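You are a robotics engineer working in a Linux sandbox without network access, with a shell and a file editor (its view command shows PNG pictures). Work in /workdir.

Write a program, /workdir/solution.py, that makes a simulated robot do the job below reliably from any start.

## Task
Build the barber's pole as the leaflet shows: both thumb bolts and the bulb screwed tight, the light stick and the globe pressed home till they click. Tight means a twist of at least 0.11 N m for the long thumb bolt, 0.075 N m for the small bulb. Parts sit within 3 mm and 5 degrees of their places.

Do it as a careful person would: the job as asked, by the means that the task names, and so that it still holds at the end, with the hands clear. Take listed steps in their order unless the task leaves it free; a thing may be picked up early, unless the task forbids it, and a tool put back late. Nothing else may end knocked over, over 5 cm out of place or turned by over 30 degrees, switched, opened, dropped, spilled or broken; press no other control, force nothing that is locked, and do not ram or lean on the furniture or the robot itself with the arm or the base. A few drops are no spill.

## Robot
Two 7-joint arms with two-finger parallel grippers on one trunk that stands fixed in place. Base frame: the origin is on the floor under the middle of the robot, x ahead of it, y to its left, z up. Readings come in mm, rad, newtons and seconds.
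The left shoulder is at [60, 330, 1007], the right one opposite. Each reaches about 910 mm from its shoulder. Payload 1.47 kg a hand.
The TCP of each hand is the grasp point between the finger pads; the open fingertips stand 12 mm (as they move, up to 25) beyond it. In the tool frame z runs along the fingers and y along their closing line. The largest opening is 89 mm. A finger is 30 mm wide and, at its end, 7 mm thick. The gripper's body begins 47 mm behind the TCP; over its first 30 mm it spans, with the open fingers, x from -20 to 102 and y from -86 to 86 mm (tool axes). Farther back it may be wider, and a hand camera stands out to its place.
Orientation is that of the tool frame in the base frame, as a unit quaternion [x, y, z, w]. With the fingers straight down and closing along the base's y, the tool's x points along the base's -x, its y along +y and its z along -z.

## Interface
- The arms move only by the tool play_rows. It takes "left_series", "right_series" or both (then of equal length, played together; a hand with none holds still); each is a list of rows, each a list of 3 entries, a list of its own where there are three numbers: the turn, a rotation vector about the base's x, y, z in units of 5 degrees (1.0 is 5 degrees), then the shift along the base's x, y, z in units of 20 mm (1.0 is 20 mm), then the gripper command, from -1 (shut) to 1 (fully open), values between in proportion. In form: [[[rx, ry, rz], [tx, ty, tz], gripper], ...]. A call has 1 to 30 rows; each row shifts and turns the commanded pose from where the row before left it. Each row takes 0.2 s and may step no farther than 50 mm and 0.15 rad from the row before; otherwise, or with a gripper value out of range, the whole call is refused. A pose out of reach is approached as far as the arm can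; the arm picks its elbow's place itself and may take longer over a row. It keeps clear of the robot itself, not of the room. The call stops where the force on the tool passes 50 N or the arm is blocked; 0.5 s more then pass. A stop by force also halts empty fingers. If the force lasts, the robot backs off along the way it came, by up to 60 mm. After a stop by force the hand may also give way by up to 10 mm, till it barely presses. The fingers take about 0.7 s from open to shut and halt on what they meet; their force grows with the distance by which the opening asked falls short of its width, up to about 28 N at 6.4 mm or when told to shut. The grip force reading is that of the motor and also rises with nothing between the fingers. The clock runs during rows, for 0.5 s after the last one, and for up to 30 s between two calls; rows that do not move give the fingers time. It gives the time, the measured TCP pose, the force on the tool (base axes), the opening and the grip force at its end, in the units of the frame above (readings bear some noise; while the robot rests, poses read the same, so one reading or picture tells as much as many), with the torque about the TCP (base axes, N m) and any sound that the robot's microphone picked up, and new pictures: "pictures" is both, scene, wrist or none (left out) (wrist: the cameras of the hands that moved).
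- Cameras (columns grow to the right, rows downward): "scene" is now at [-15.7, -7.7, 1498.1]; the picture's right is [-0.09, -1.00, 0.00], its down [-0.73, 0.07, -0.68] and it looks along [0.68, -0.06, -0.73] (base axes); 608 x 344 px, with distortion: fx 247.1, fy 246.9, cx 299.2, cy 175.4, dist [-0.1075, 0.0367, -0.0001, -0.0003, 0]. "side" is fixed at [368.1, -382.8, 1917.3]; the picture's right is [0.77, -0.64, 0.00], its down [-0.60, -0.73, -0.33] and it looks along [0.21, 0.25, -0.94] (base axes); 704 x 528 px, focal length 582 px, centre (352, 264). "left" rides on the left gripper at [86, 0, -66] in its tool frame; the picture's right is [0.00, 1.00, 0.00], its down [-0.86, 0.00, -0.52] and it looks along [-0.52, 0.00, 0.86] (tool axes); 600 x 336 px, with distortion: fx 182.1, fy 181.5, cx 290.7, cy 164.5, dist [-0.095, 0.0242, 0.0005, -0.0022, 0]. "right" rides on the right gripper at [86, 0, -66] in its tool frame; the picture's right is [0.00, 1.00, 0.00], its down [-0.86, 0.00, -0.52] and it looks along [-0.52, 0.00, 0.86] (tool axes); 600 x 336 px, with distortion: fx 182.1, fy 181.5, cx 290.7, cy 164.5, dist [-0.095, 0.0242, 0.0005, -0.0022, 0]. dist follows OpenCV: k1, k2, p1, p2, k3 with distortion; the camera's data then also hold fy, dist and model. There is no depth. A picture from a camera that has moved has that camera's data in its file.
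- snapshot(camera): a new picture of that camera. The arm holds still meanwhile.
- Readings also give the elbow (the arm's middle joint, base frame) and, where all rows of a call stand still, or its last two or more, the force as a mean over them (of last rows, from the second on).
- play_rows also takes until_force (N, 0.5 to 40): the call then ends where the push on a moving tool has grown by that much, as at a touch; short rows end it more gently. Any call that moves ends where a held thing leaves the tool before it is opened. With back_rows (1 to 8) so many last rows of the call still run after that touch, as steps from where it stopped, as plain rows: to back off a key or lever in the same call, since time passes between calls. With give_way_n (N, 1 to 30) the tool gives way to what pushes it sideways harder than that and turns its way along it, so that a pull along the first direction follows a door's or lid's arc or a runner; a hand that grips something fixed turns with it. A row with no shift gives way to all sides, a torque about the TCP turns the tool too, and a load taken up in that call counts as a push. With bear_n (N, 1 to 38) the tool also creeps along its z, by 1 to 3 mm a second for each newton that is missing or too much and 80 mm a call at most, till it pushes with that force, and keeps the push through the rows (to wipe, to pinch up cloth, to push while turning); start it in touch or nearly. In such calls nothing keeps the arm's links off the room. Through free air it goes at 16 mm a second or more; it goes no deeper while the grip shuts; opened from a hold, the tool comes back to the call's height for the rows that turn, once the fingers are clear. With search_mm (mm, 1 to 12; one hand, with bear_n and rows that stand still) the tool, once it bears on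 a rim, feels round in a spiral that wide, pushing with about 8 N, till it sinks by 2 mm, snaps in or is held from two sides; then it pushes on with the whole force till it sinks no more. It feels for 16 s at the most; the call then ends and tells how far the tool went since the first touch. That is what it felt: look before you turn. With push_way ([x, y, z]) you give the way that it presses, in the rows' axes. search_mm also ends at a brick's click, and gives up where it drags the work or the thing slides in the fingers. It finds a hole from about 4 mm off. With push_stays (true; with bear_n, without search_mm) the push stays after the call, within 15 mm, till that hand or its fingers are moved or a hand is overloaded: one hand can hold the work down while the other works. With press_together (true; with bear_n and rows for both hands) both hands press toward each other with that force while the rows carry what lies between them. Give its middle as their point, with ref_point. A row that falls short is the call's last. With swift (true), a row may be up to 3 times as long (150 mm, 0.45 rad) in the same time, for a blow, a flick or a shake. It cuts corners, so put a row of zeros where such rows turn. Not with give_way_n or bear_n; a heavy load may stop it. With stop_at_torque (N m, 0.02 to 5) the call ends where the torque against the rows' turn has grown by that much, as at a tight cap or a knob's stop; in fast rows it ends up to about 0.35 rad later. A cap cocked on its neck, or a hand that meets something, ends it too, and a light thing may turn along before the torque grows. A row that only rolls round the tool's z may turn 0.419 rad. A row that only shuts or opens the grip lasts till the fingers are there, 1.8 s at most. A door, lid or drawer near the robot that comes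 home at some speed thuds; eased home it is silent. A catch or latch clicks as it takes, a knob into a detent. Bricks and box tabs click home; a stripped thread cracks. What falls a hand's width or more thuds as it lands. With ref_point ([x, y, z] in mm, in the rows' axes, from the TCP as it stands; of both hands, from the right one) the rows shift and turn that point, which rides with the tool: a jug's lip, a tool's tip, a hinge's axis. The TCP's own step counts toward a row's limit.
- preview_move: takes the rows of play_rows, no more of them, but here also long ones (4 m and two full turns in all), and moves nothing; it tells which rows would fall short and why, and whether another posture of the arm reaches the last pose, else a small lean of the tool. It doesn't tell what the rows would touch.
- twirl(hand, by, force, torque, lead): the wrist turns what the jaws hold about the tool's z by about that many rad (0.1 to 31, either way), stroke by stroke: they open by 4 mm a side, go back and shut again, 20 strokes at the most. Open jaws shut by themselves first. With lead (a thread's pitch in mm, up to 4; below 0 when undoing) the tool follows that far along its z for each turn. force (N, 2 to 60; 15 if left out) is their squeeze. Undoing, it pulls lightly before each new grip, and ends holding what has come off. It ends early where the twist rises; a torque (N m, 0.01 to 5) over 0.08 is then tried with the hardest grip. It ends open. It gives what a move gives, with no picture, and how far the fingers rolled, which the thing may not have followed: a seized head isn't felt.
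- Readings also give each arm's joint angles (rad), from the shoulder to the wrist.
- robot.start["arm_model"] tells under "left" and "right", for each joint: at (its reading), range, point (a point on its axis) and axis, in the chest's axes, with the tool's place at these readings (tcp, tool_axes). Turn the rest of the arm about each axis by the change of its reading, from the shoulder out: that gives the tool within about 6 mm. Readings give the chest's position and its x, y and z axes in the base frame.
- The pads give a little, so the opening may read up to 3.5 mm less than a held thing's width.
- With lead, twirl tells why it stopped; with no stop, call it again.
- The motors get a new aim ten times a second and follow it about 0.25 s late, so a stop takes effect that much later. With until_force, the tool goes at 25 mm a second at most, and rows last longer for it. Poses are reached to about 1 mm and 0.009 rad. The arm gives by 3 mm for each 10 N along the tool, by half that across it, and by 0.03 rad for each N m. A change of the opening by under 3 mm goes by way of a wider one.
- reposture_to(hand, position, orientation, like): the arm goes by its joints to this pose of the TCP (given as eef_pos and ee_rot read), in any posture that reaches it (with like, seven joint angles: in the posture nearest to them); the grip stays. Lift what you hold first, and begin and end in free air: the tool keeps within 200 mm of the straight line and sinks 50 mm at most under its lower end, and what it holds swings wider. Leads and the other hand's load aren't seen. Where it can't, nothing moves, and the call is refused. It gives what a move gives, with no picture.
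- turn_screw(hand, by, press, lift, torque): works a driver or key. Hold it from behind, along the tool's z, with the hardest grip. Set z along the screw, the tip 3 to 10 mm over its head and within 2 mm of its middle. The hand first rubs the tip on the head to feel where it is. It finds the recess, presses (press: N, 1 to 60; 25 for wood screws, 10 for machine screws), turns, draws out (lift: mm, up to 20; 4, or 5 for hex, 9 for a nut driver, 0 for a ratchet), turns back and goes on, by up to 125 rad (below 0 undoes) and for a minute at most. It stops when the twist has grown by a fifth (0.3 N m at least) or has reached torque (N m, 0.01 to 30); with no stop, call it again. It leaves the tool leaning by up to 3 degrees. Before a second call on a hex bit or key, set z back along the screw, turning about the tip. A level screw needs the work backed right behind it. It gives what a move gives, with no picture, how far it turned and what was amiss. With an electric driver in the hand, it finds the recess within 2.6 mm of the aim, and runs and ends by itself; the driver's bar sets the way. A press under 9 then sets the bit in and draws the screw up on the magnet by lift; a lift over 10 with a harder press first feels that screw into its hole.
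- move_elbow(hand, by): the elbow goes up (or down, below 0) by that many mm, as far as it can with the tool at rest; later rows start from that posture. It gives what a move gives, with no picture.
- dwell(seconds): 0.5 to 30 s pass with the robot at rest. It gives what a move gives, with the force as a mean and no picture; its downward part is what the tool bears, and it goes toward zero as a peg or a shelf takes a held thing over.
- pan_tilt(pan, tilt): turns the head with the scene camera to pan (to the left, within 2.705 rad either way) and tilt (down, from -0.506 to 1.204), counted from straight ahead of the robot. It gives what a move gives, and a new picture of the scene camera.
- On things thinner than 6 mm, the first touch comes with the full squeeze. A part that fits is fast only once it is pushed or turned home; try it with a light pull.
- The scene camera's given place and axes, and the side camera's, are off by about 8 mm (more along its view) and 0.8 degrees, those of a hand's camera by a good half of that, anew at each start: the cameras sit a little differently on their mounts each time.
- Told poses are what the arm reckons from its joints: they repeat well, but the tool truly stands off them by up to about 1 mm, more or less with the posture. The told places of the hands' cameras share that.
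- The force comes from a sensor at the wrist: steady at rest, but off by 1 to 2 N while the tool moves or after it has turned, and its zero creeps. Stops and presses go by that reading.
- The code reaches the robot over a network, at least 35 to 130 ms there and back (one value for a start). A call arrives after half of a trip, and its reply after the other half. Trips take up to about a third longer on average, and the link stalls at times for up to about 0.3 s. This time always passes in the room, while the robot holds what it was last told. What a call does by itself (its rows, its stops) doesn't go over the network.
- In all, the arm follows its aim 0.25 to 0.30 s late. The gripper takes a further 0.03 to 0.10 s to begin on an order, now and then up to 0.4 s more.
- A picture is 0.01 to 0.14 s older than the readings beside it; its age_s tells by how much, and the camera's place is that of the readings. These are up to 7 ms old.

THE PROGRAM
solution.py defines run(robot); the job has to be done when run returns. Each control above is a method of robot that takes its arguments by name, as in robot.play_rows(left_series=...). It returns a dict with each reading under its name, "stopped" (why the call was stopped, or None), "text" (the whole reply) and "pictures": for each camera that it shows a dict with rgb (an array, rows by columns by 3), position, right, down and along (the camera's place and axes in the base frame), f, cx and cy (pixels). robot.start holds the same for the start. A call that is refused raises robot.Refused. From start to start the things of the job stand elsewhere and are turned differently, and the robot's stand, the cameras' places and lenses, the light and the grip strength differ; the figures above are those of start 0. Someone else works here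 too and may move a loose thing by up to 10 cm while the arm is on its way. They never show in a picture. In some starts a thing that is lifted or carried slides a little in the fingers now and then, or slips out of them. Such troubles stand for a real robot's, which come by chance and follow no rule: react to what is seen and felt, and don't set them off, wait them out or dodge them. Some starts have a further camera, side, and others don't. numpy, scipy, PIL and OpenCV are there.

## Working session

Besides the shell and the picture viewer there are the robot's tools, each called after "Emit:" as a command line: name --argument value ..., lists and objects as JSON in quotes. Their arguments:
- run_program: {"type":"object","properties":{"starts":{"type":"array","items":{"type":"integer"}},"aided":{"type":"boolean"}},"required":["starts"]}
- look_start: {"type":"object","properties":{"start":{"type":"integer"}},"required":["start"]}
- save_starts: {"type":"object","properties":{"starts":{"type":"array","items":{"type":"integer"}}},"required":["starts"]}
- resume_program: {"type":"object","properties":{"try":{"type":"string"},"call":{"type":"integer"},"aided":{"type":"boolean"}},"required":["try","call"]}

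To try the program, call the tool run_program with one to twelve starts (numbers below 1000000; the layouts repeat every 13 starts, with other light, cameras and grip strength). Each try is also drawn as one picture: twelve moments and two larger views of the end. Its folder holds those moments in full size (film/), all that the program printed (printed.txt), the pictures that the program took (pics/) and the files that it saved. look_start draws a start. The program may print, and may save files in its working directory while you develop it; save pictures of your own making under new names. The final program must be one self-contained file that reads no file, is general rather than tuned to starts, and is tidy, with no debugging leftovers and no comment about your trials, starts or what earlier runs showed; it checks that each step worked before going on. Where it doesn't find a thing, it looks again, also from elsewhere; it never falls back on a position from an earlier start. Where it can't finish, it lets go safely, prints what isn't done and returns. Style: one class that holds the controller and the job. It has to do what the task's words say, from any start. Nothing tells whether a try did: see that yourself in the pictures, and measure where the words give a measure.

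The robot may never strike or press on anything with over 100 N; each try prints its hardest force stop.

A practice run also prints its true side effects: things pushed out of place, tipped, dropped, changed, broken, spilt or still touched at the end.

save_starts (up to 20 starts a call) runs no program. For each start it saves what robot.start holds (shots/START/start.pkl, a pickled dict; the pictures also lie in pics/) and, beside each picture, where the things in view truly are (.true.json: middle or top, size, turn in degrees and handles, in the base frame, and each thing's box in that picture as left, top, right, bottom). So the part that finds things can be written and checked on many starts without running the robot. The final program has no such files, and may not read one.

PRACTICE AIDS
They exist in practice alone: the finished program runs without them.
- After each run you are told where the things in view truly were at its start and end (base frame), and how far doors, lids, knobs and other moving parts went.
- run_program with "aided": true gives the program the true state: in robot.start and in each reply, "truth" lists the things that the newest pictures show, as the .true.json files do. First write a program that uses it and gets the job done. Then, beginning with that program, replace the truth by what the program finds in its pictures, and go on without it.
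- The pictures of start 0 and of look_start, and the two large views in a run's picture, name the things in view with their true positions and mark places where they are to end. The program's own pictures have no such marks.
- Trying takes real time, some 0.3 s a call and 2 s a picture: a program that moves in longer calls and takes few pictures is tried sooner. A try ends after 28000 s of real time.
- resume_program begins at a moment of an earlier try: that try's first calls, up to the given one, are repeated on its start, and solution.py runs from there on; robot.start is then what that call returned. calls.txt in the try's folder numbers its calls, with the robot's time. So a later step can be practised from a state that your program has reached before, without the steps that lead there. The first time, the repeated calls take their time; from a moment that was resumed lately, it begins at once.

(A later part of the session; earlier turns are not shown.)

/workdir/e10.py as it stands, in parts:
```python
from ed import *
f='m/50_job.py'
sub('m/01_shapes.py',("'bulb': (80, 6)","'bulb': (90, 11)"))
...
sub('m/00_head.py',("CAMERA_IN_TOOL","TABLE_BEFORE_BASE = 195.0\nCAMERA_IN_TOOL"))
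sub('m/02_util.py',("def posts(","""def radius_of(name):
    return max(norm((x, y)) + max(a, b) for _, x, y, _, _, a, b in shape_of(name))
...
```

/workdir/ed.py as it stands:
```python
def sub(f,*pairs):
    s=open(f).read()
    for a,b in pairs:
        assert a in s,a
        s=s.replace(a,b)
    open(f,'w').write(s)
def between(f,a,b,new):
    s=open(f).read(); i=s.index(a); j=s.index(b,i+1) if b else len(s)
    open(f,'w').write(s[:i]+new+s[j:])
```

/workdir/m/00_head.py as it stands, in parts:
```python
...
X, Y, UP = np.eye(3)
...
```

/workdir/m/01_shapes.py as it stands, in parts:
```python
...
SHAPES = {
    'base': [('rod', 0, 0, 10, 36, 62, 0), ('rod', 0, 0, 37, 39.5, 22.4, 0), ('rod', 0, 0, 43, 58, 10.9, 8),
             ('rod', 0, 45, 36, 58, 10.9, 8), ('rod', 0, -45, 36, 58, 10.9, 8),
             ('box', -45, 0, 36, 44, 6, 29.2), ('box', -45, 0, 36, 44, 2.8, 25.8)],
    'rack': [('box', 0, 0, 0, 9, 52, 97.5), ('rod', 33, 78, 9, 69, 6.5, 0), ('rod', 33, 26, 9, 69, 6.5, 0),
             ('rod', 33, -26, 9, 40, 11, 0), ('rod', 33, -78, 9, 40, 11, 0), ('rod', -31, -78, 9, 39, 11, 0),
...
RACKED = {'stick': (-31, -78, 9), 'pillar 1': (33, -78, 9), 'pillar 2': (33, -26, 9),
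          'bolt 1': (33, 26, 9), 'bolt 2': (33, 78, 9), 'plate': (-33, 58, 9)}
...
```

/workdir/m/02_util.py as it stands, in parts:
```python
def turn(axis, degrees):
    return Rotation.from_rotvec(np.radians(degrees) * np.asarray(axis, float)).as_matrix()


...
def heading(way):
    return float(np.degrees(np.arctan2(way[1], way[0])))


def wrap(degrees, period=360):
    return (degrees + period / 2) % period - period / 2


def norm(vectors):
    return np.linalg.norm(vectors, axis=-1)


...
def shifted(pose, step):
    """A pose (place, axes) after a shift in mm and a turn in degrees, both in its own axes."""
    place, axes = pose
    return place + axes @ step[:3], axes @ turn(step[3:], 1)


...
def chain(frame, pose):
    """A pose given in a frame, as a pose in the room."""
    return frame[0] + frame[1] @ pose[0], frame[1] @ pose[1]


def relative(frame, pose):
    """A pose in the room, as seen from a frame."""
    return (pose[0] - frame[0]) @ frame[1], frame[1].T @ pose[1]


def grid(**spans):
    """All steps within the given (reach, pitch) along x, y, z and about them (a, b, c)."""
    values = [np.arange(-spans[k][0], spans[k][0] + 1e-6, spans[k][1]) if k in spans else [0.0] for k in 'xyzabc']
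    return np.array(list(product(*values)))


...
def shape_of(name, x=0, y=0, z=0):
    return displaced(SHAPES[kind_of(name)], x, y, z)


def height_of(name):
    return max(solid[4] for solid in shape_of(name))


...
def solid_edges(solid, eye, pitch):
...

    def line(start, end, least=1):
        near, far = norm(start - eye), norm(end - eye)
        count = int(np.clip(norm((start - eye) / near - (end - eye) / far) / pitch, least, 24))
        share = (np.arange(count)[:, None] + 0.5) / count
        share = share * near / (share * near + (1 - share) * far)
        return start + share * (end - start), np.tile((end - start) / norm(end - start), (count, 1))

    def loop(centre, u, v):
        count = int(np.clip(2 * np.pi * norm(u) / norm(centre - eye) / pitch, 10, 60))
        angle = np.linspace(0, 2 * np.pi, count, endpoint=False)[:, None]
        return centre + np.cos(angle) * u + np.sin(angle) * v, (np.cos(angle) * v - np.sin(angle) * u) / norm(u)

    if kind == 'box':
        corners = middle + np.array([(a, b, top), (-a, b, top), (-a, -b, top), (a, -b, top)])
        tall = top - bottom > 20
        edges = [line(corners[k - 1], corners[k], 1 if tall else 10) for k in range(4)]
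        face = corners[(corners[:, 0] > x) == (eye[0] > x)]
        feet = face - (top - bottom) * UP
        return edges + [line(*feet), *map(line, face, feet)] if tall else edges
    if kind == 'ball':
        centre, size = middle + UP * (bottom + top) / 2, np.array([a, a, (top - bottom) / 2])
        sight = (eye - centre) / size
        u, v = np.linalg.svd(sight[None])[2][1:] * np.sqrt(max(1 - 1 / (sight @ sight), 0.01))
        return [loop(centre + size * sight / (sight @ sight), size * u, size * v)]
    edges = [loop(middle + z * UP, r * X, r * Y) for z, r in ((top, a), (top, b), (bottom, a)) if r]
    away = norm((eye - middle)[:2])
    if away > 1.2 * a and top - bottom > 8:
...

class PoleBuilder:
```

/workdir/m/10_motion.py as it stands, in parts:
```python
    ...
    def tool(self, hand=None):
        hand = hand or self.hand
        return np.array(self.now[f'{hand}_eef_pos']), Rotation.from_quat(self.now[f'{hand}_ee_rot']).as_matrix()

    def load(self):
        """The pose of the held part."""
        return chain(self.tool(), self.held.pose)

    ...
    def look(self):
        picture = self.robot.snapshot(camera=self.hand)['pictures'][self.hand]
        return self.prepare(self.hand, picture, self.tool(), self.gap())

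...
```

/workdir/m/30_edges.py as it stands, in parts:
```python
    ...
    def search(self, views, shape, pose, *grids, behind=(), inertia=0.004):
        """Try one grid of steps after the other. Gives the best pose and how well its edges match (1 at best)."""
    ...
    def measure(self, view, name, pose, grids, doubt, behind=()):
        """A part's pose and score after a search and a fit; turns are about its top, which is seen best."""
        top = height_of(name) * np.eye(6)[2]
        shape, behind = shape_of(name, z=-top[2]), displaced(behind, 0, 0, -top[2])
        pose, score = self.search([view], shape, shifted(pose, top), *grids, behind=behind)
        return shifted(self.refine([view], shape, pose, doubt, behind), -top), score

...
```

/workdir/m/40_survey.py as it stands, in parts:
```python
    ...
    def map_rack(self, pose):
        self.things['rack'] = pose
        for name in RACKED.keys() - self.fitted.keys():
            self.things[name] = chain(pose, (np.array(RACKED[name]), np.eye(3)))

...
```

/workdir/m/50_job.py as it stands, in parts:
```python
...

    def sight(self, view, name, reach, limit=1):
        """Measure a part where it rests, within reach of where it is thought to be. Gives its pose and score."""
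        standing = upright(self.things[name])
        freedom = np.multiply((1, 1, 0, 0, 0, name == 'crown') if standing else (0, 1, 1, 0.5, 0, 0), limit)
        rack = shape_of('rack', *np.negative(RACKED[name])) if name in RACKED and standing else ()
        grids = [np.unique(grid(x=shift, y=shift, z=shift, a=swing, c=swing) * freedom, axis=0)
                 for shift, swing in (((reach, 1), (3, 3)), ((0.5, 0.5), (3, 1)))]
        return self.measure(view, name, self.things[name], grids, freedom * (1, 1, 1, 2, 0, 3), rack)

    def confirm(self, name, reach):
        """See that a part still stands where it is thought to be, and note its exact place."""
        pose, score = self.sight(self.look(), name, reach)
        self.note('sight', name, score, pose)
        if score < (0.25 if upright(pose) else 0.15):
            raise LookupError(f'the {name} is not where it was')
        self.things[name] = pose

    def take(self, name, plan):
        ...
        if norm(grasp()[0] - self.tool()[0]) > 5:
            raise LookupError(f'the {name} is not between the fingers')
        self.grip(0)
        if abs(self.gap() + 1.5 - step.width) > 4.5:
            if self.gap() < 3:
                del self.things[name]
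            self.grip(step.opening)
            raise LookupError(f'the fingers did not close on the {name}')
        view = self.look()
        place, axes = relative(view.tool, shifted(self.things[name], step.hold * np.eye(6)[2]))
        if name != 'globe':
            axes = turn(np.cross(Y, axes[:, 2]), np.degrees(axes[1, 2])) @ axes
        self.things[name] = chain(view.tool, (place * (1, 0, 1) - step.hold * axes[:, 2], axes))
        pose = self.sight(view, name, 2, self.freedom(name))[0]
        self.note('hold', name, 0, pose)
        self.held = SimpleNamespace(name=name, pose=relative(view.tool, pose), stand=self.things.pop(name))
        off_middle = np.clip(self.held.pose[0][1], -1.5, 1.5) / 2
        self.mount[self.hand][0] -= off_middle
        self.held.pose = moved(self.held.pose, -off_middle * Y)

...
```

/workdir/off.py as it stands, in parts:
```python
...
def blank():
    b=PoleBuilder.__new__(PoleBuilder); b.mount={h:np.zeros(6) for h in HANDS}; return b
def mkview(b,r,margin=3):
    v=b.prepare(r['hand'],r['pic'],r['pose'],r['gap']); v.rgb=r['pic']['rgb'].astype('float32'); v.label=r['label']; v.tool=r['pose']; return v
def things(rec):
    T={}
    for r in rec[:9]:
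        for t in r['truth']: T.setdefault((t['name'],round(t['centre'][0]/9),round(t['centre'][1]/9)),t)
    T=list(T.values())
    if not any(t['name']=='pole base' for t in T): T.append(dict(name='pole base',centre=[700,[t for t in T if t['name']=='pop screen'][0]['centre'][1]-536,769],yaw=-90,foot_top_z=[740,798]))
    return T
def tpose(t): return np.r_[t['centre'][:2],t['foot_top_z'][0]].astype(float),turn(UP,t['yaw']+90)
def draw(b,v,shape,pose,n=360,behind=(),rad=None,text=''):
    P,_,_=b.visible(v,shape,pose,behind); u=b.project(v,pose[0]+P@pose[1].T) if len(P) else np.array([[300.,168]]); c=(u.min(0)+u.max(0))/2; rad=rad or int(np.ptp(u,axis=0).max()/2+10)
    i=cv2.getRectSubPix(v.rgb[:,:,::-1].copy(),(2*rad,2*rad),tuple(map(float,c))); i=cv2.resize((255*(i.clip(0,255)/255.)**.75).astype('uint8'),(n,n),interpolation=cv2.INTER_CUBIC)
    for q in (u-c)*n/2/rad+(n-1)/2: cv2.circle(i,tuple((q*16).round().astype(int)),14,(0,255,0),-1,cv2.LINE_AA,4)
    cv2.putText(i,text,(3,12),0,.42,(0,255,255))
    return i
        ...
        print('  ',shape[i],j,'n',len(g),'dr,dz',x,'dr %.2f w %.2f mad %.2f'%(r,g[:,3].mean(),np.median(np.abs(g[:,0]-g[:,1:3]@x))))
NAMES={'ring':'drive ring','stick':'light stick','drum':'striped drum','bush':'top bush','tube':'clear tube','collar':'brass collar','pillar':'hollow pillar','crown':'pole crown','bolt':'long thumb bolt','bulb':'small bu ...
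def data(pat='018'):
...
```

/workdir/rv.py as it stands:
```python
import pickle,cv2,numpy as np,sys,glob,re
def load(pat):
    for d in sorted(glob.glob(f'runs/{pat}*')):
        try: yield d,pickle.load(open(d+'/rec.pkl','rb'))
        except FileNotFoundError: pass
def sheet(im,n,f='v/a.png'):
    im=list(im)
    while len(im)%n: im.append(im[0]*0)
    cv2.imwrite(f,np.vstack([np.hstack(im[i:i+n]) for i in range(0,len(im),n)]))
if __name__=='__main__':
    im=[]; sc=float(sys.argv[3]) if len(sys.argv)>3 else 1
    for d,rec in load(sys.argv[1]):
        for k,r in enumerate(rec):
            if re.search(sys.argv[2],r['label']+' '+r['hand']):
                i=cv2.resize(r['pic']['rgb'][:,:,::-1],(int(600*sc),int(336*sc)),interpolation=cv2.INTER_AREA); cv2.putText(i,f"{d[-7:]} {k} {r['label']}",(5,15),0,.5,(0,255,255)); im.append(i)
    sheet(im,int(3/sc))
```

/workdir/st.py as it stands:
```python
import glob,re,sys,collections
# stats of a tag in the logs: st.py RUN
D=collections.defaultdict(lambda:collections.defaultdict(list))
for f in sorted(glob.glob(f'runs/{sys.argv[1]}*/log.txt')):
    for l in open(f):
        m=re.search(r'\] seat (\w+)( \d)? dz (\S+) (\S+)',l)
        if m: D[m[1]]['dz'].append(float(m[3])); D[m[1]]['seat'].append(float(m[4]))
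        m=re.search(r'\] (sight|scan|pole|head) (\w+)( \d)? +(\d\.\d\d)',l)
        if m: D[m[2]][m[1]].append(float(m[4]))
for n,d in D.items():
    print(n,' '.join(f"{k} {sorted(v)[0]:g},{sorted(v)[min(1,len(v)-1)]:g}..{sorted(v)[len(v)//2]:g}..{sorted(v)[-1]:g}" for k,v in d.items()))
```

View /workdir/v/a.png

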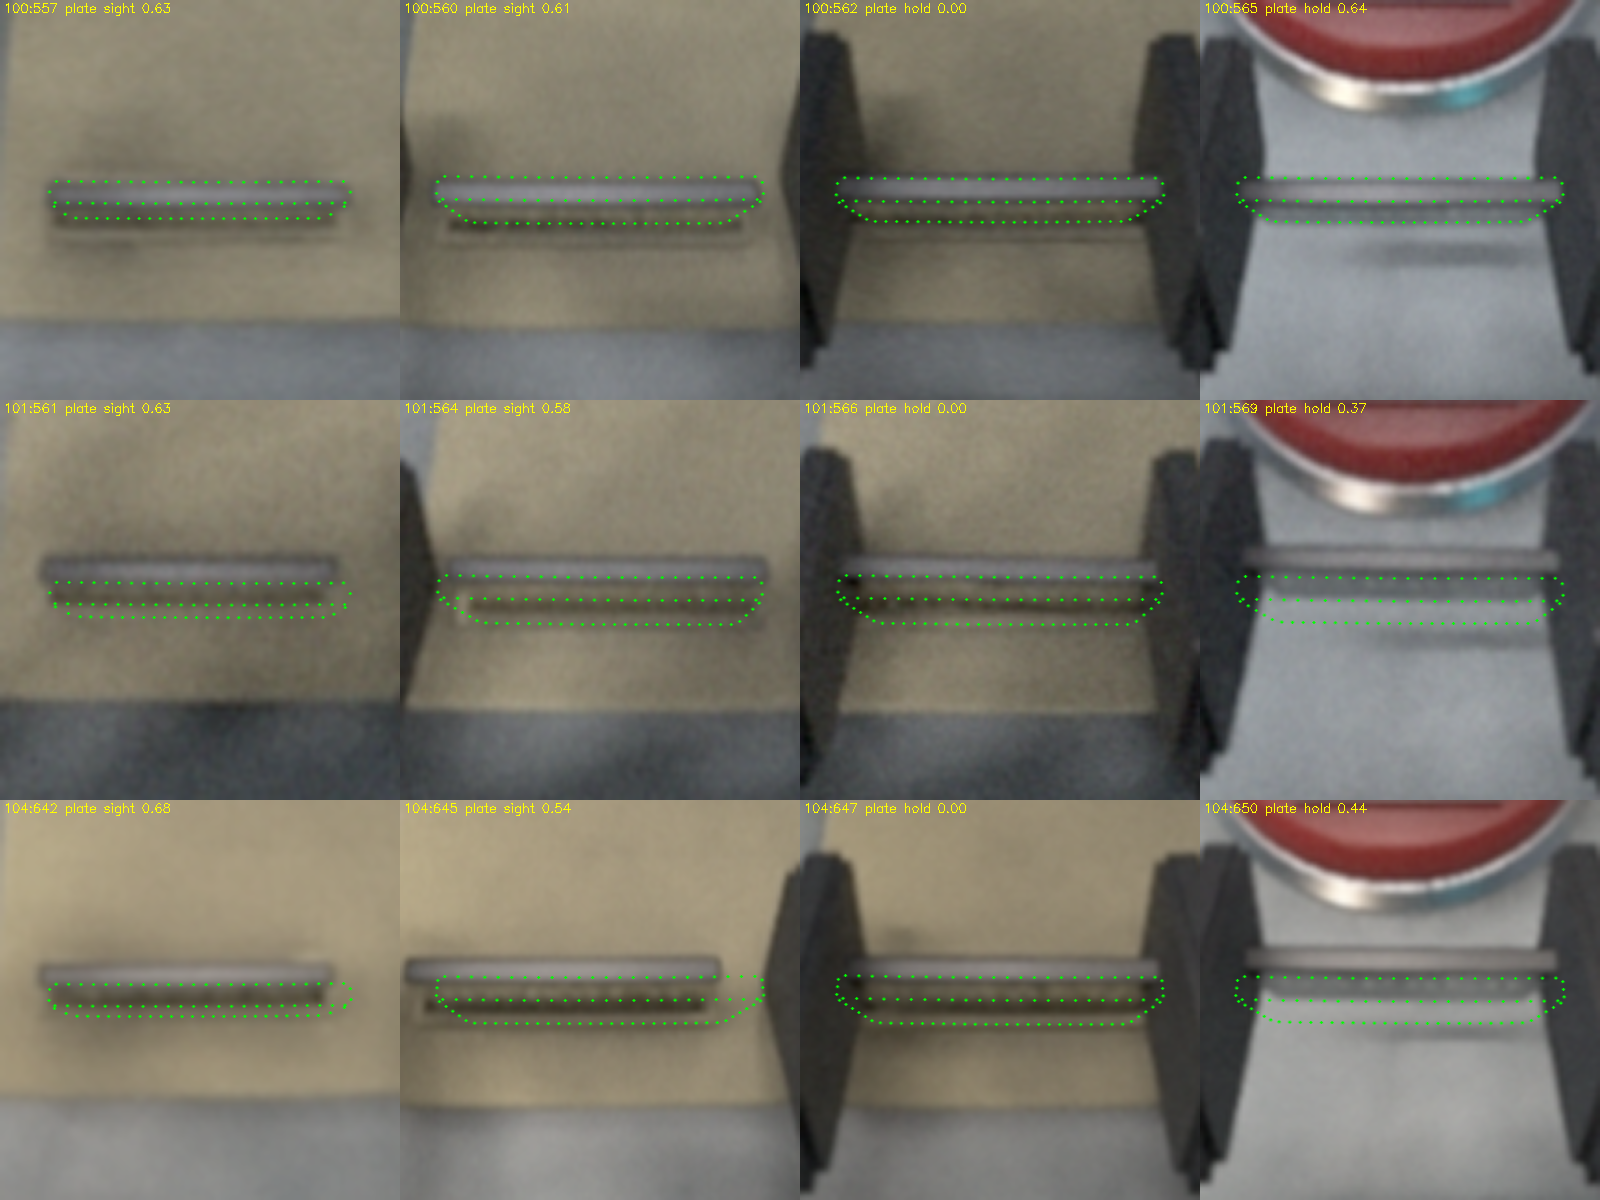

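```bash
cd /workdir && ls runs/*/rec.pkl | wc -l && cat > t20.py <<'E'
from off import *
import os
if not os.path.exists('t20.pkl'):
    D=[]
    for d,rec in load('02'):
        for r in rec:
            for n in r.get('notes',[]):
                if n[1]=='plate' and n[0] in('sight','hold','seat'):
                    T=[t for t in r['truth'] if t['name']=='name plate']
                    if T and T[0]['tilt']<3: D.append((d[5:],{k:r[k] for k in('label','hand','pose','gap','pic','mount')},n,T[0]))
    pickle.dump(D,open('t20.pkl','wb'))
D=pickle.load(open('t20.pkl','rb'))
import off
src=open('m/02_util.py').read().split('class PoleBuilder')[0]
def variant(*pairs):
    s=src
    for a,b in pairs:
        assert a in s; s=s.replace(a,b)
    exec(s,off.__dict__)
V=[]
for d,r,n,T in D:
    b=blank(); b.mount[r['hand']]=r['mount']; V.append((b,mkview(b,r)))
def ev(title):
    R={}
    for (d,r,n,T),(b,v) in zip(D,V):
        p=tpose(T); 
        if (p[1][:,0]@n[3][1][:,0])<0: p=p[0],p[1]@turn(UP,180)
        inrack=abs(p[0][2]-749)<1
        behind=shape_of('rack',*np.negative(RACKED['plate'])) if inrack else ()
        key=n[0]+('R' if inrack else '')+(' far' if n[0]=='sight' and v.tool[0][2]>p[0][2]+50 else '')
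        if n[0]=='seat': continue
        q,s=b.measure(v,'plate',p,[grid(x=(12,1),y=(12,1)),grid(x=(.5,.5),y=(.5,.5))],np.array([1,1,0,0,0,0.]),behind)
        R.setdefault(key,[]).append(np.r_[(q[0]-p[0])@p[1][:,:2],s])
    print(title)
    for k,a in R.items():
        a=np.array(a); bad=(abs(a[:,0]-np.median(a[:,0]))>2.6)|(abs(a[:,1])>2.6)
        print('  ',k,len(a),'bad',bad.sum(),'med',np.median(a,0),'minscore',a[~bad,2].min().round(2),a[bad][:6].round(1).tolist())
ev('now')
variant(("1 if tall else 10","10")); ev('10 ends')
variant(("1 if tall else 10","10"),("least=1)","least=1)"),("*map(line, face, feet)]","*map(line, face, feet,(10,10))]")); ev('10 ends+sides')
variant(("1 if tall else 10","24"),("*map(line, face, feet)]","*map(line, face, feet,(12,12))]")); ev('24 ends+12 sides')
variant(("1 if tall else 10","16"),("return edges + [line(*feet), *map(line, face, feet)] if tall else edges","return edges")); ev('top only')
E
python t20.py
```

```text
66
now
   sightR far 55 bad 22 med [ 0.14 -0.16  0.64] minscore 0.57 [[-1.9, 3.0, 0.6], [-1.5, 2.9, 0.7], [-1.9, 2.8, 0.6], [-1.4, 3.0, 0.6], [1.5, 2.7, 0.5], [-1.8, 2.9, 0.6]]
   sightR 25 bad 6 med [ 0.43 -0.13  0.59] minscore 0.45 [[-0.2, 3.5, 0.6], [-4.1, -3.5, 0.6], [-4.1, 3.1, 0.6], [-4.0, -0.0, 0.5], [3.3, -1.0, 0.6], [-2.9, -1.0, 0.6]]
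   holdR 52 bad 21 med [-0.18  0.51  0.49] minscore 0.4 [[-0.2, 3.5, 0.6], [-3.7, -0.3, 0.4], [-3.2, 3.7, 0.5], [-4.9, 1.1, 0.4], [1.7, 3.0, 0.5], [-3.1, -0.1, 0.4]]
   hold 44 bad 9 med [0.25 0.51 0.58] minscore 0.42 [[-2.9, 0.6, 0.3], [-1.6, 2.7, 0.5], [-3.9, 4.4, 0.4], [-4.2, 5.1, 0.5], [-3.3, 5.0, 0.5], [-2.9, 2.1, 0.4]]
   sight far 8 bad 1 med [0.85 0.32 0.58] minscore 0.56 [[6.9, 3.4, 0.6]]
   sight 4 bad 1 med [-0.39 -0.65  0.6 ] minscore 0.59 [[-3.0, -2.2, 0.6]]
10 ends
   sightR far 55 bad 14 med [-0.54 -0.18  0.63] minscore 0.53 [[-1.9, 3.0, 0.6], [-1.5, 3.0, 0.7], [-1.9, 2.7, 0.6], [-1.4, 3.2, 0.6], [-2.0, 3.2, 0.5], [-1.8, 2.9, 0.6]]
   sightR 25 bad 7 med [ 0.02 -0.38  0.53] minscore 0.42 [[-0.2, 3.6, 0.5], [-2.9, 2.7, 0.4], [-4.1, -3.4, 0.5], [-4.1, 3.1, 0.6], [-4.0, -4.1, 0.5], [3.2, -1.0, 0.5]]
   holdR 52 bad 26 med [-1.52  0.92  0.46] minscore 0.36 [[-0.2, 3.6, 0.5], [-2.9, 2.7, 0.4], [0.1, -3.0, 0.5], [-3.6, 2.7, 0.4], [-1.6, 4.3, 0.4], [-3.9, 4.3, 0.4]]
   hold 44 bad 10 med [0.25 0.53 0.54] minscore 0.32 [[-0.4, 2.7, 0.6], [-6.6, -2.5, 0.3], [-1.8, 2.6, 0.4], [-4.5, 5.2, 0.5], [-3.4, 5.0, 0.4], [-3.0, 2.1, 0.4]]
   sight far 8 bad 0 med [0.86 0.25 0.58] minscore 0.56 []
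   sight 4 bad 0 med [ 0.26 -0.24  0.56] minscore 0.53 []
10 ends+sides
   sightR far 55 bad 16 med [-0.59 -0.24  0.59] minscore 0.49 [[-1.9, 3.0, 0.6], [-1.5, 3.0, 0.7], [-1.9, 2.7, 0.6], [-1.4, 3.2, 0.6], [-2.0, 3.2, 0.5], [-1.8, 2.9, 0.6]]
   sightR 25 bad 8 med [ 0.02 -0.39  0.5 ] minscore 0.42 [[-0.2, 3.6, 0.5], [-2.9, 2.7, 0.4], [-4.1, -3.4, 0.5], [-4.1, 3.2, 0.5], [-4.0, -4.1, 0.5], [3.2, -1.0, 0.5]]
   holdR 52 bad 24 med [-1.36  0.85  0.45] minscore 0.36 [[-0.2, 3.6, 0.5], [-2.9, 2.7, 0.4], [0.1, -3.0, 0.5], [-3.6, 2.7, 0.4], [-1.6, 4.3, 0.4], [-3.9, 4.3, 0.4]]
   hold 44 bad 11 med [0.25 0.57 0.5 ] minscore 0.32 [[-0.4, 2.7, 0.5], [-6.6, -2.5, 0.3], [-1.8, 2.6, 0.4], [-4.5, 5.2, 0.5], [-3.4, 5.0, 0.4], [-3.0, 2.1, 0.4]]
   sight far 8 bad 0 med [0.82 0.25 0.56] minscore 0.53 []
   sight 4 bad 0 med [ 0.63 -0.73  0.55] minscore 0.51 []
24 ends+12 sides
   sightR far 55 bad 15 med [-0.48 -0.17  0.59] minscore 0.44 [[-1.9, 3.0, 0.6], [-1.5, 2.9, 0.6], [-1.9, 2.7, 0.6], [-1.4, 3.2, 0.6], [-2.0, 3.3, 0.6], [-1.8, 2.9, 0.6]]
   sightR 25 bad 10 med [-1.02 -0.69  0.45] minscore 0.39 [[-0.2, 3.6, 0.4], [-2.8, 2.7, 0.4], [-4.3, -1.3, 0.4], [-4.0, -3.4, 0.4], [-4.1, 3.2, 0.5], [-4.0, -4.1, 0.4]]
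   holdR 52 bad 30 med [-1.82  0.85  0.43] minscore 0.33 [[-0.2, 3.6, 0.4], [-2.8, 2.7, 0.4], [0.1, -3.1, 0.4], [-3.7, 2.9, 0.4], [-3.2, 4.8, 0.4], [-4.0, 4.3, 0.4]]
   hold 44 bad 16 med [0.28 0.56 0.45] minscore 0.26 [[-0.4, 2.7, 0.5], [-0.9, 3.6, 0.3], [-6.5, -2.4, 0.4], [-4.6, 5.3, 0.4], [-3.5, 5.1, 0.4], [-3.0, 2.1, 0.4]]
   sight far 8 bad 0 med [0.79 0.24 0.58] minscore 0.54 []
   sight 4 bad 0 med [ 0.67 -0.24  0.51] minscore 0.48 []
top only
   sightR far 55 bad 18 med [-0.29 -0.33  0.63] minscore 0.5 [[-1.4, 2.8, 0.7], [-2.0, 3.1, 0.6], [-1.6, 3.0, 0.7], [-2.0, 2.7, 0.7], [-1.7, 3.2, 0.6], [-2.1, 3.3, 0.6]]
   sightR 25 bad 10 med [-1.02 -0.54  0.55] minscore 0.49 [[0.3, -3.3, 0.5], [-8.9, 5.9, 0.6], [-2.9, 2.7, 0.5], [-10.1, -0.1, 0.5], [-4.1, -3.4, 0.5], [-4.1, 3.2, 0.6]]
   holdR 52 bad 32 med [-1.88  0.6   0.49] minscore 0.43 [[0.3, -3.3, 0.5], [-8.9, 5.9, 0.6], [-2.9, 2.7, 0.5], [-1.2, -3.1, 0.5], [-3.8, 3.3, 0.5], [-3.2, 3.8, 0.6]]
   hold 44 bad 25 med [-0.48  0.43  0.54] minscore 0.41 [[2.8, -1.7, 0.5], [-8.3, -1.5, 0.5], [-4.7, 0.4, 0.5], [-3.2, 4.1, 0.3], [-6.8, -2.0, 0.5], [-4.3, 1.1, 0.4]]
   sight far 8 bad 0 med [0.97 0.24 0.64] minscore 0.63 []
   sight 4 bad 3 med [-3.57  0.82  0.58] minscore 0.55 [[-3.0, 3.5, 0.5], [-7.7, -0.8, 0.6], [1.0, -0.1, 0.7]]
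```

```bash
cd /workdir && cat > t21.py <<'E'
from off import *
D=pickle.load(open('t20.pkl','rb')); im=[]; R=[]
rng=np.random.default_rng(0)
for d,r,n,T in D:
    p=tpose(T)
    if (p[1][:,0]@n[3][1][:,0])<0: p=p[0],p[1]@turn(UP,180)
    if abs(p[0][2]-749)>1 or n[0]!='sight': continue
    b=blank(); b.mount[r['hand']]=r['mount']; v=mkview(b,r)
    rack=shifted(chain(p,(-np.array(RACKED['plate']),np.eye(3))),np.r_[rng.normal(0,2.5,2),0,0,0,rng.normal(0,1)])
    rack,s=b.search([v],SHAPES['rack'],rack,grid(x=(12,1),y=(12,1)),grid(x=(2,.5),y=(2,.5),c=(3,.5)))
    g=chain(rack,(np.array(RACKED['plate']),np.eye(3))); b.things={'plate':g}
    q,s2=b.sight(v,'plate',1)
    e=np.r_[(q[0]-g[0])@p[1][:,:2],(q[0]-p[0])@p[1][:,:2],wrap(heading(q[1][:,0])-heading(p[1][:,0])),s,s2]; R.append(e)
    im.append((-abs(e[0])-abs(e[1])/2,draw(b,v,shape_of('plate'),q,300,text=f'{d} {e[:2]} {s:.2f} {s2:.2f}')[0:220]))
R=np.array(R); print(len(R)); print(np.percentile(R,[0,5,50,95,100],axis=0))
im.sort(key=lambda x:x[0]); sheet([np.vstack([i[:20],i[100:]]) for _,i in im[:36]],6)
E
python t21.py
```

```text
80
[[-1.08 -1.7  -3.57 -3.32 -0.99  0.39  0.45]
 [-0.88 -1.31 -2.3  -2.71 -0.67  0.48  0.52]
 [ 0.21 -0.34  0.03 -0.2   0.07  0.54  0.63]
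 [ 1.4   0.74  1.57  2.98  0.69  0.58  0.73]
 [ 2.85  1.33  3.25  4.02  0.86  0.61  0.8 ]]
```

View /workdir/v/a.png

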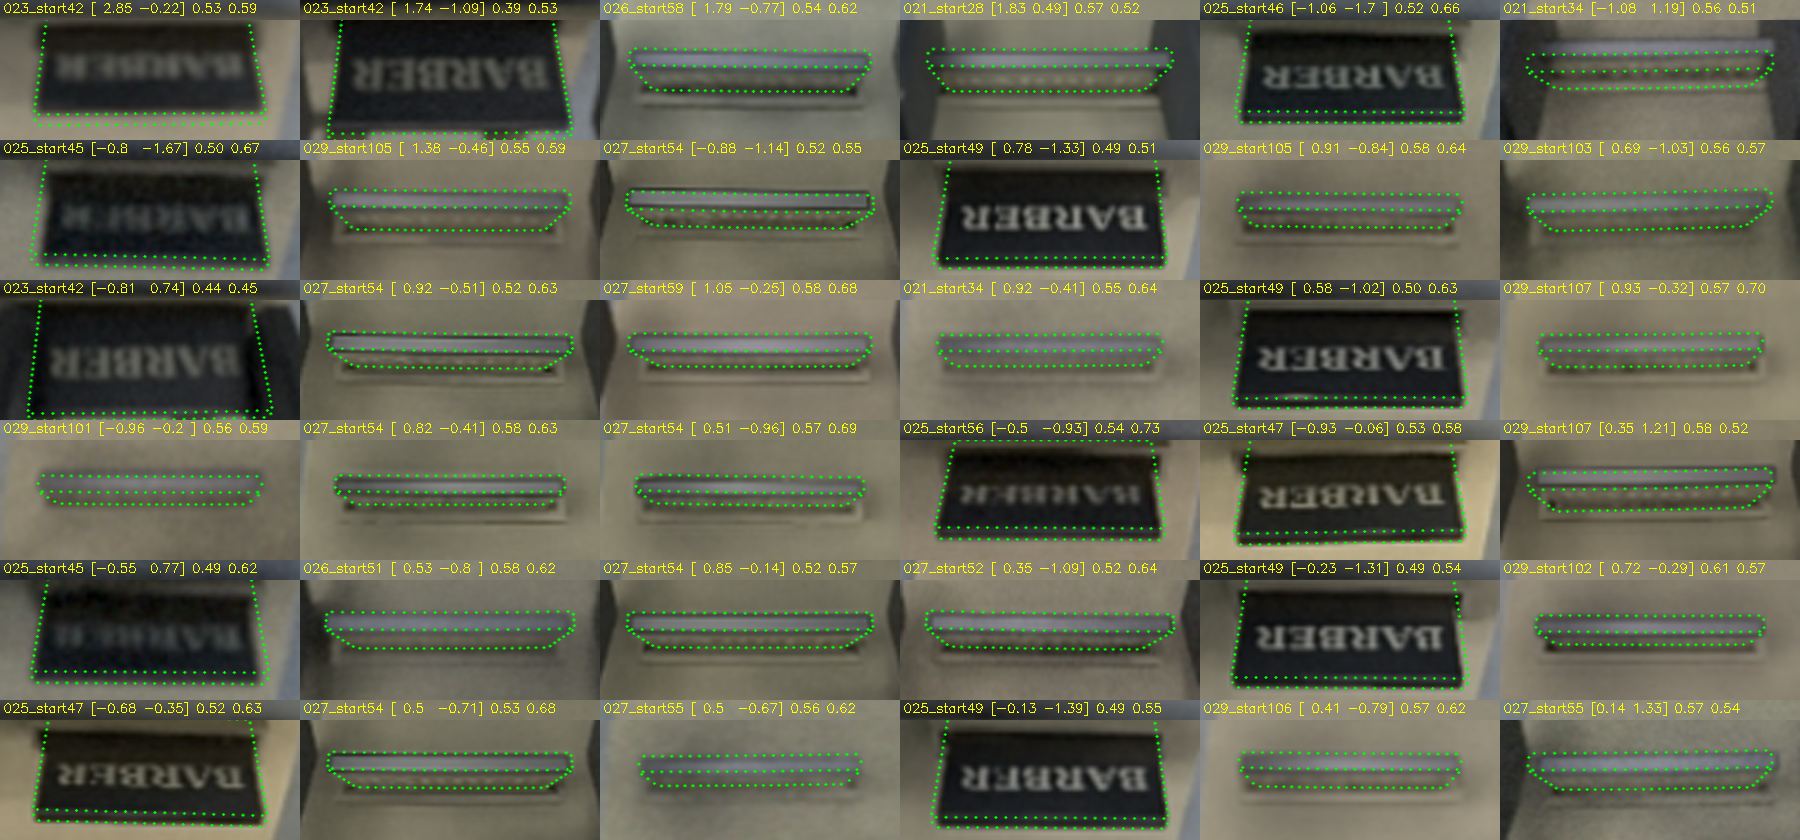

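```bash
cd /workdir && cat > e.py <<'E'
from ed import *
sub('m/50_job.py',('''        pose, score = self.sight(self.look(), name, reach)
''','''        view = self.look()
        if name == 'plate' and self.racked(name):
            # Edge on, the plate is a few of many like lines; the rack tells which.
            grids = grid(x=(reach, 1), y=(reach, 1)), grid(x=(2, 0.5), y=(2, 0.5), c=(3, 0.5))
            self.map_rack(self.search([view], SHAPES['rack'], self.things['rack'], *grids)[0])
            reach = 1
        pose, score = self.sight(view, name, reach)
'''),('''    def sight(self, view, name, reach, limit=1):''','''    def racked(self, name):
        return name in RACKED and norm(relative(self.things['rack'], self.things[name])[0] - RACKED[name]) < 8

    def sight(self, view, name, reach, limit=1):'''),
("if name in RACKED and standing else ()","if self.racked(name) else ()"))
E
python e.py; python st.py 02[5-9]; cat > mkex.py <<'E'
from off import *
D=[];S=[]
for pat in sys.argv[1:]:
  for d,rec in load(pat):
    k=('label','hand','pose','gap','pic','mount')
    first=None
    for i,r in enumerate(rec):
        if 'exam' in r:
            name,pose,n,table,th,fitted=r['exam']
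            T=[t for q in rec[i-n+1:i+1] for t in q['truth'] if t['name']==NAMES[name.split()[0]]]
            T=min(T,key=lambda t:norm(np.array(t['centre'])-pose[0]-pose[1][:,2]*height_of(name)/2)) if T else None
            D.append(dict(id=d.split('start')[1]+':'+r['label'],recs=[{a:q[a] for a in k} for q in rec[i-n+1:i+1]],name=name,pose=pose,table=table,things=th,fitted=fitted,T=T,old=[x for x in r['notes'] if x[0]=='examine'][0][2:4]))
pickle.dump(D,open('ex.pkl','wb'))
for i,e in enumerate(D):
    T=e['T']; m=lambda p:p[0]+p[1][:,2]*height_of(e['name'])/2
    print(i,e['id'],len(e['recs']),f"{e['old'][0]:.2f}",T and f"guess {norm(m(e['pose'])-T['centre']):.0f} fit {norm(m(e['old'][1])-T['centre']):.0f} t{T['tilt']} z{T['centre'][2]:.0f}",f"tilt {np.degrees(np.arccos(e['old'][1][1][2,2].clip(-1,1))):.0f}",end=' | ' if i%2==0 else '\n')
print(D[0]['T'])
E
python mkex.py 028 029
```

```text
base scan 0.05,0.05..0.47..0.56 pole 0.08,0.13..0.51..0.7 head 0.54,0.57..0.63..0.74
rack scan 0.19,0.27..0.43..0.5
collar scan 0.53,0.54..0.63..0.67 sight 0.71,0.72..0.82..0.87 dz -2.4,-2.3..-0.1..2.2 seat 0.55,0.56..0.61..0.64
drum scan 0.29,0.31..0.52..0.57 sight 0.22,0.38..0.63..0.83 dz -2.4,-1.3..-0.1..1.2 seat 0.57,0.57..0.63..0.68
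ring scan 0.13,0.51..0.62..0.69 sight 0.04,0.05..0.68..0.76 dz -1.9,-1.6..-0.2..1.3 seat 0.71,0.72..0.74..0.76
bush scan 0.1,0.12..0.65..0.74 sight 0.1,0.64..0.74..0.79 dz -1.9,-1.7..-0.5..0.1 seat 0.68,0.68..0.73..0.76
crown scan 0.03,0.05..0.45..0.51 sight 0.03,0.43..0.5..0.58 dz -2.4,-1.7..-0.5..1 seat 0.32,0.33..0.39..0.53
globe scan 0.41,0.51..0.65..0.74 sight 0.47,0.48..0.74..0.86 dz -1.1,-1..-0.4..0.3 seat 0.51,0.51..0.57..0.73
tube scan 0.41,0.44..0.55..0.71 sight 0.2,0.31..0.51..0.62 dz -3.2,-3.2..-1.1..3.3 seat 0.37,0.37..0.44..0.49
bulb scan 0.26,0.28..0.44..0.6 sight 0.16,0.53..0.62..0.76 dz -3.9,-2.8..-2.1..-1.4 seat -0,0.43..0.49..0.64
stick sight 0.19,0.28..0.61..0.73 dz -1.2,-1.1..-0.4..1.1 seat 0.54,0.55..0.59..0.67 scan 0.07,0.15..0.29..0.57
pillar sight 0.38,0.39..0.58..0.75 dz -3.1,-2.4..-0.6..0.9 seat 0.45,0.47..0.57..0.67 scan 0.14,0.2..0.3..0.45
bolt sight 0.31,0.36..0.58..0.7 dz -3.5,-2..-0.5..1.4 seat 0.41,0.43..0.56..0.77 scan 0.24,0.24..0.3..0.42
plate sight 0.28,0.29..0.61..0.76 dz -3,-2.6..1..14.5 seat 0.28,0.28..0.59..0.64
leaflet scan 0.66,0.67..0.72..0.83
0 60:133 ring 4 0.46 guess 11 fit 4 t0 z750 tilt 0 | 1 60:188 stick 4 0.13 guess 108 fit 109 t90 z756 tilt 0
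2 60:232 stick 4 0.46 guess 9 fit 9 t90 z756 tilt 90 | 3 60:288 drum 4 0.03 guess 80 fit 82 t0 z799 tilt 0
4 60:325 drum 3 0.70 guess 3 fit 2 t0 z799 tilt 0 | 5 61:132 ring 4 0.78 guess 1 fit 0 t0 z750 tilt 0
6 61:189 stick 4 0.05 guess 249 fit 249 t90 z747 tilt 0 | 7 61:229 stick 4 0.56 guess 2 fit 2 t90 z747 tilt 90
8 61:294 drum 4 0.05 guess 99 fit 103 t80 z769 tilt 0 | 9 61:329 drum 2 0.61 guess 10 fit 1 t80 z769 tilt 79
10 61:391 bush 4 0.02 guess 929 fit 927 t180 z8 tilt 0 | 11 61:432 bush 4 0.22 guess 1138 fit 1128 t180 z8 tilt 86
12 61:466 bush 4 0.20 guess 1142 fit 1142 t180 z8 tilt 98 | 13 61:470 bush 1 0.51 guess 1205 fit 1192 t180 z8 tilt 106
14 61:525 tube 4 0.01 guess 266 fit 267 t90 z765 tilt 0 | 15 61:566 tube 4 0.40 guess 2 fit 2 t90 z765 tilt 90
16 61:643 collar 4 -0.05 guess 302 fit 302 t0 z749 tilt 0 | 17 61:685 collar 4 0.71 guess 2 fit 1 t0 z749 tilt 0
18 61:707 collar 4 0.72 guess 1 fit 1 t0 z749 tilt 0 | 19 61:729 collar 4 0.71 guess 1 fit 1 t0 z749 tilt 0
20 61:783 pillar 1 4 0.04 guess 47 fit 49 t0 z820 tilt 0 | 21 61:825 pillar 1 4 0.24 guess 12 fit 9 t0 z820 tilt 0
22 61:841 pillar 1 4 0.09 guess 97 fit 97 t0 z820 tilt 90 | 23 61:857 pillar 1 4 0.05 guess 42 fit 43 t0 z820 tilt 0
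24 61:873 pillar 1 4 0.07 guess 84 fit 83 t0 z820 tilt 90 | 25 61:907 pillar 1 4 0.38 guess 8 fit 8 t0 z820 tilt 0
26 61:923 pillar 1 4 0.13 guess 103 fit 85 t0 z820 tilt 86 | 27 61:933 pillar 1 4 0.06 guess 419 fit 420 t0 z820 tilt 0
28 61:935 pillar 1 1 0.02 guess 602 fit 603 t0 z820 tilt 0 | 29 61:1011 pillar 2 4 0.06 guess 109 fit 112 t0 z811 tilt 0
30 61:1053 pillar 2 4 0.52 guess 1 fit 1 t0 z811 tilt 0 | 31 61:1126 crown 4 0.01 guess 69 fit 69 t32 z767 tilt 0
32 61:1168 crown 4 0.16 guess 9 fit 10 t32 z767 tilt 0 | 33 61:1202 crown 4 0.20 guess 8 fit 8 t32 z767 tilt 0
34 61:1252 crown 4 0.17 guess 9 fit 10 t32 z767 tilt 0 | 35 61:1305 bolt 1 4 0.09 guess 50 fit 50 t0 z835 tilt 0
36 61:1346 bolt 1 4 0.36 guess 5 fit 8 t87 z747 tilt 88 | 37 61:1362 bolt 1 4 0.26 guess 25 fit 25 t87 z747 tilt 88
38 61:1378 bolt 1 4 0.30 guess 23 fit 21 t87 z747 tilt 88 | 39 61:1394 bolt 1 4 0.28 guess 2 fit 4 t87 z747 tilt 88
40 61:1416 bolt 1 4 0.36 guess 8 fit 8 t87 z747 tilt 88 | 41 61:1458 bolt 1 4 0.36 guess 7 fit 8 t87 z747 tilt 88
42 61:1474 bolt 1 4 0.28 guess 21 fit 21 t87 z747 tilt 88 | 43 61:1490 bolt 1 4 0.28 guess 1 fit 2 t87 z747 tilt 88
44 61:1506 bolt 1 4 0.28 guess 26 fit 24 t87 z747 tilt 88 | 45 61:1528 bolt 1 4 0.36 guess 8 fit 8 t87 z747 tilt 88
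46 61:1570 bolt 1 4 0.35 guess 7 fit 10 t87 z747 tilt 88 | 47 61:1586 bolt 1 4 0.27 guess 24 fit 25 t87 z747 tilt 88
48 61:1602 bolt 1 4 0.32 guess 21 fit 19 t87 z747 tilt 88 | 49 61:1618 bolt 1 4 0.35 guess 2 fit 6 t87 z747 tilt 97
50 61:1671 bolt 2 4 0.08 guess 206 fit 210 t87 z747 tilt 1 | 51 61:1713 bolt 2 4 0.39 guess 1 fit 3 t87 z747 tilt 88
52 61:1736 bolt 2 4 0.41 guess 3 fit 3 t87 z747 tilt 88 | 53 61:1758 bolt 2 4 0.40 guess 3 fit 2 t87 z747 tilt 88
54 61:1814 bulb 4 0.03 guess 178 fit 174 t90 z751 tilt 0 | 55 61:1852 bulb 3 0.33 guess 3 fit 4 t90 z751 tilt 75
56 61:1868 bulb 4 0.22 guess 15 fit 16 t90 z751 tilt 90 | 57 61:1884 bulb 4 0.27 guess 14 fit 15 t90 z751 tilt 90
58 61:1896 bulb 3 0.19 guess 9 fit 12 t90 z751 tilt 90 | 59 61:1950 globe 4 0.04 guess 270 fit 272 t144 z772 tilt 0
60 61:1992 globe 4 0.47 guess 6 fit 7 t144 z772 tilt 59 | 61 62:131 ring 4 0.02 guess 109 fit 109 t0 z768 tilt 0
62 62:169 ring 3 0.18 guess 15 fit 12 t0 z768 tilt 100 | 63 62:181 ring 3 0.26 guess 19 fit 36 t0 z768 tilt 137
64 62:235 stick 4 0.09 guess 78 fit 76 t0 z804 tilt 0 | 65 62:277 stick 4 0.63 guess 2 fit 1 t0 z804 tilt 0
66 62:347 drum 3 0.04 guess 139 fit 143 t81 z767 tilt 0 | 67 62:389 drum 4 0.62 guess 9 fit 1 t81 z767 tilt 98
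68 63:132 ring 4 0.00 guess 227 fit 227 t180 z750 tilt 0 | 69 63:174 ring 4 0.44 guess 0 fit 0 t180 z750 tilt 0
70 63:202 ring 4 0.43 None tilt 0 | 71 63:230 ring 4 0.44 guess 3 fit 4 t180 z750 tilt 0
72 63:284 stick 4 0.08 guess 154 fit 152 t90 z756 tilt 0 | 73 63:326 stick 4 0.46 guess 10 fit 3 t90 z756 tilt 88
74 63:352 stick 4 0.46 guess 4 fit 3 t90 z756 tilt 88 | 75 63:381 stick 4 0.43 guess 16 fit 28 t90 z756 tilt 57
76 63:435 drum 4 0.01 guess 162 fit 160 t90 z759 tilt 0 | 77 63:477 drum 4 0.56 guess 1 fit 1 t90 z759 tilt 90
78 66:129 ring 4 0.02 guess 90 fit 89 t0 z750 tilt 0 | 79 66:171 ring 4 0.78 guess 1 fit 0 t0 z750 tilt 0
80 66:228 stick 4 0.04 guess 227 fit 229 t90 z747 tilt 0 | 81 66:272 stick 4 0.55 guess 1 fit 2 t90 z747 tilt 90
82 66:318 drum 2 0.53 guess 1 fit 2 t0 z799 tilt 0 | 83 66:374 bush 4 -0.07 guess 28 fit 26 t0 z748 tilt 0
84 66:416 bush 4 0.77 guess 0 fit 1 t0 z748 tilt 0 | 85 66:466 tube 3 0.02 guess 124 fit 124 t0 z815 tilt 0
86 66:508 tube 4 0.50 guess 1 fit 1 t0 z815 tilt 0 | 87 66:563 collar 4 -0.01 guess 171 fit 171 t0 z749 tilt 0
88 66:609 collar 4 0.63 guess 1 fit 1 t0 z749 tilt 0 | 89 66:665 pillar 1 4 0.05 guess 52 fit 53 t0 z820 tilt 0
90 66:711 pillar 1 4 0.44 guess 4 fit 1 t90 z747 tilt 90 | 91 66:994 pillar 1 4 0.59 guess 5 fit 2 t0 z811 tilt 0
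92 66:1086 pillar 2 4 0.08 guess 55 fit 53 t0 z820 tilt 0 | 93 66:1132 pillar 2 4 0.18 guess 16 fit 17 t0 z820 tilt 0
94 66:1149 pillar 2 4 0.17 guess 143 fit 142 t0 z855 tilt 90 | 95 66:1170 pillar 2 1 0.21 guess 380 fit 380 t0 z855 tilt 90
96 66:1219 pillar 2 4 0.17 guess 142 fit 142 t0 z855 tilt 90 | 97 66:1235 pillar 2 4 0.05 guess 462 fit 461 t0 z855 tilt 0
98 66:1252 pillar 2 4 0.13 guess 22 fit 22 t0 z820 tilt 0 | 99 66:1262 pillar 2 4 0.10 guess 193 fit 196 t0 z855 tilt 0
100 66:1315 crown 4 0.02 guess 57 fit 58 t0 z759 tilt 0 | 101 66:1457 bolt 1 4 0.09 guess 52 fit 56 t0 z835 tilt 0
102 66:1505 bolt 1 4 0.42 guess 2 fit 2 t87 z747 tilt 88 | 103 66:1590 bolt 2 4 0.08 guess 330 fit 331 t87 z747 tilt 0
104 66:1635 bolt 2 4 0.33 guess 5 fit 5 t87 z747 tilt 88 | 105 66:1652 bolt 2 4 0.33 guess 322 fit 316 t87 z747 tilt 88
106 66:1668 bolt 2 4 0.34 guess 339 fit 340 t87 z747 tilt 88 | 107 66:1685 bolt 2 4 0.30 guess 8 fit 11 t87 z747 tilt 100
108 101:621 plate 4 0.41 guess 16 fit 19 t0 z793 tilt 0 | 109 101:824 plate 4 0.39 guess 15 fit 16 t0 z757 tilt 0
110 104:474 bolt 2 4 0.53 guess 2 fit 1 t1 z836 tilt 0 | 111 104:849 plate 4 0.56 guess 4 fit 3 t0 z757 tilt 0
112 105:412 bolt 2 3 0.44 guess 1 fit 3 t1 z836 tilt 0 | 113 106:597 plate 4 0.48 guess 11 fit 13 t0 z793 tilt 0
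114 106:810 plate 4 0.59 guess 2 fit 2 t0 z757 tilt 0 | 115 107:194 drum 4 0.62 guess 2 fit 1 t0 z799 tilt 0
{'name': 'drive ring', 'centre': [589.0, -61.0, 750.0], 'size': [39.0, 39.0, 20.0], 'yaw': 127.0, 'tilt': 0, 'foot_top_z': [740.0, 760.0]}
```

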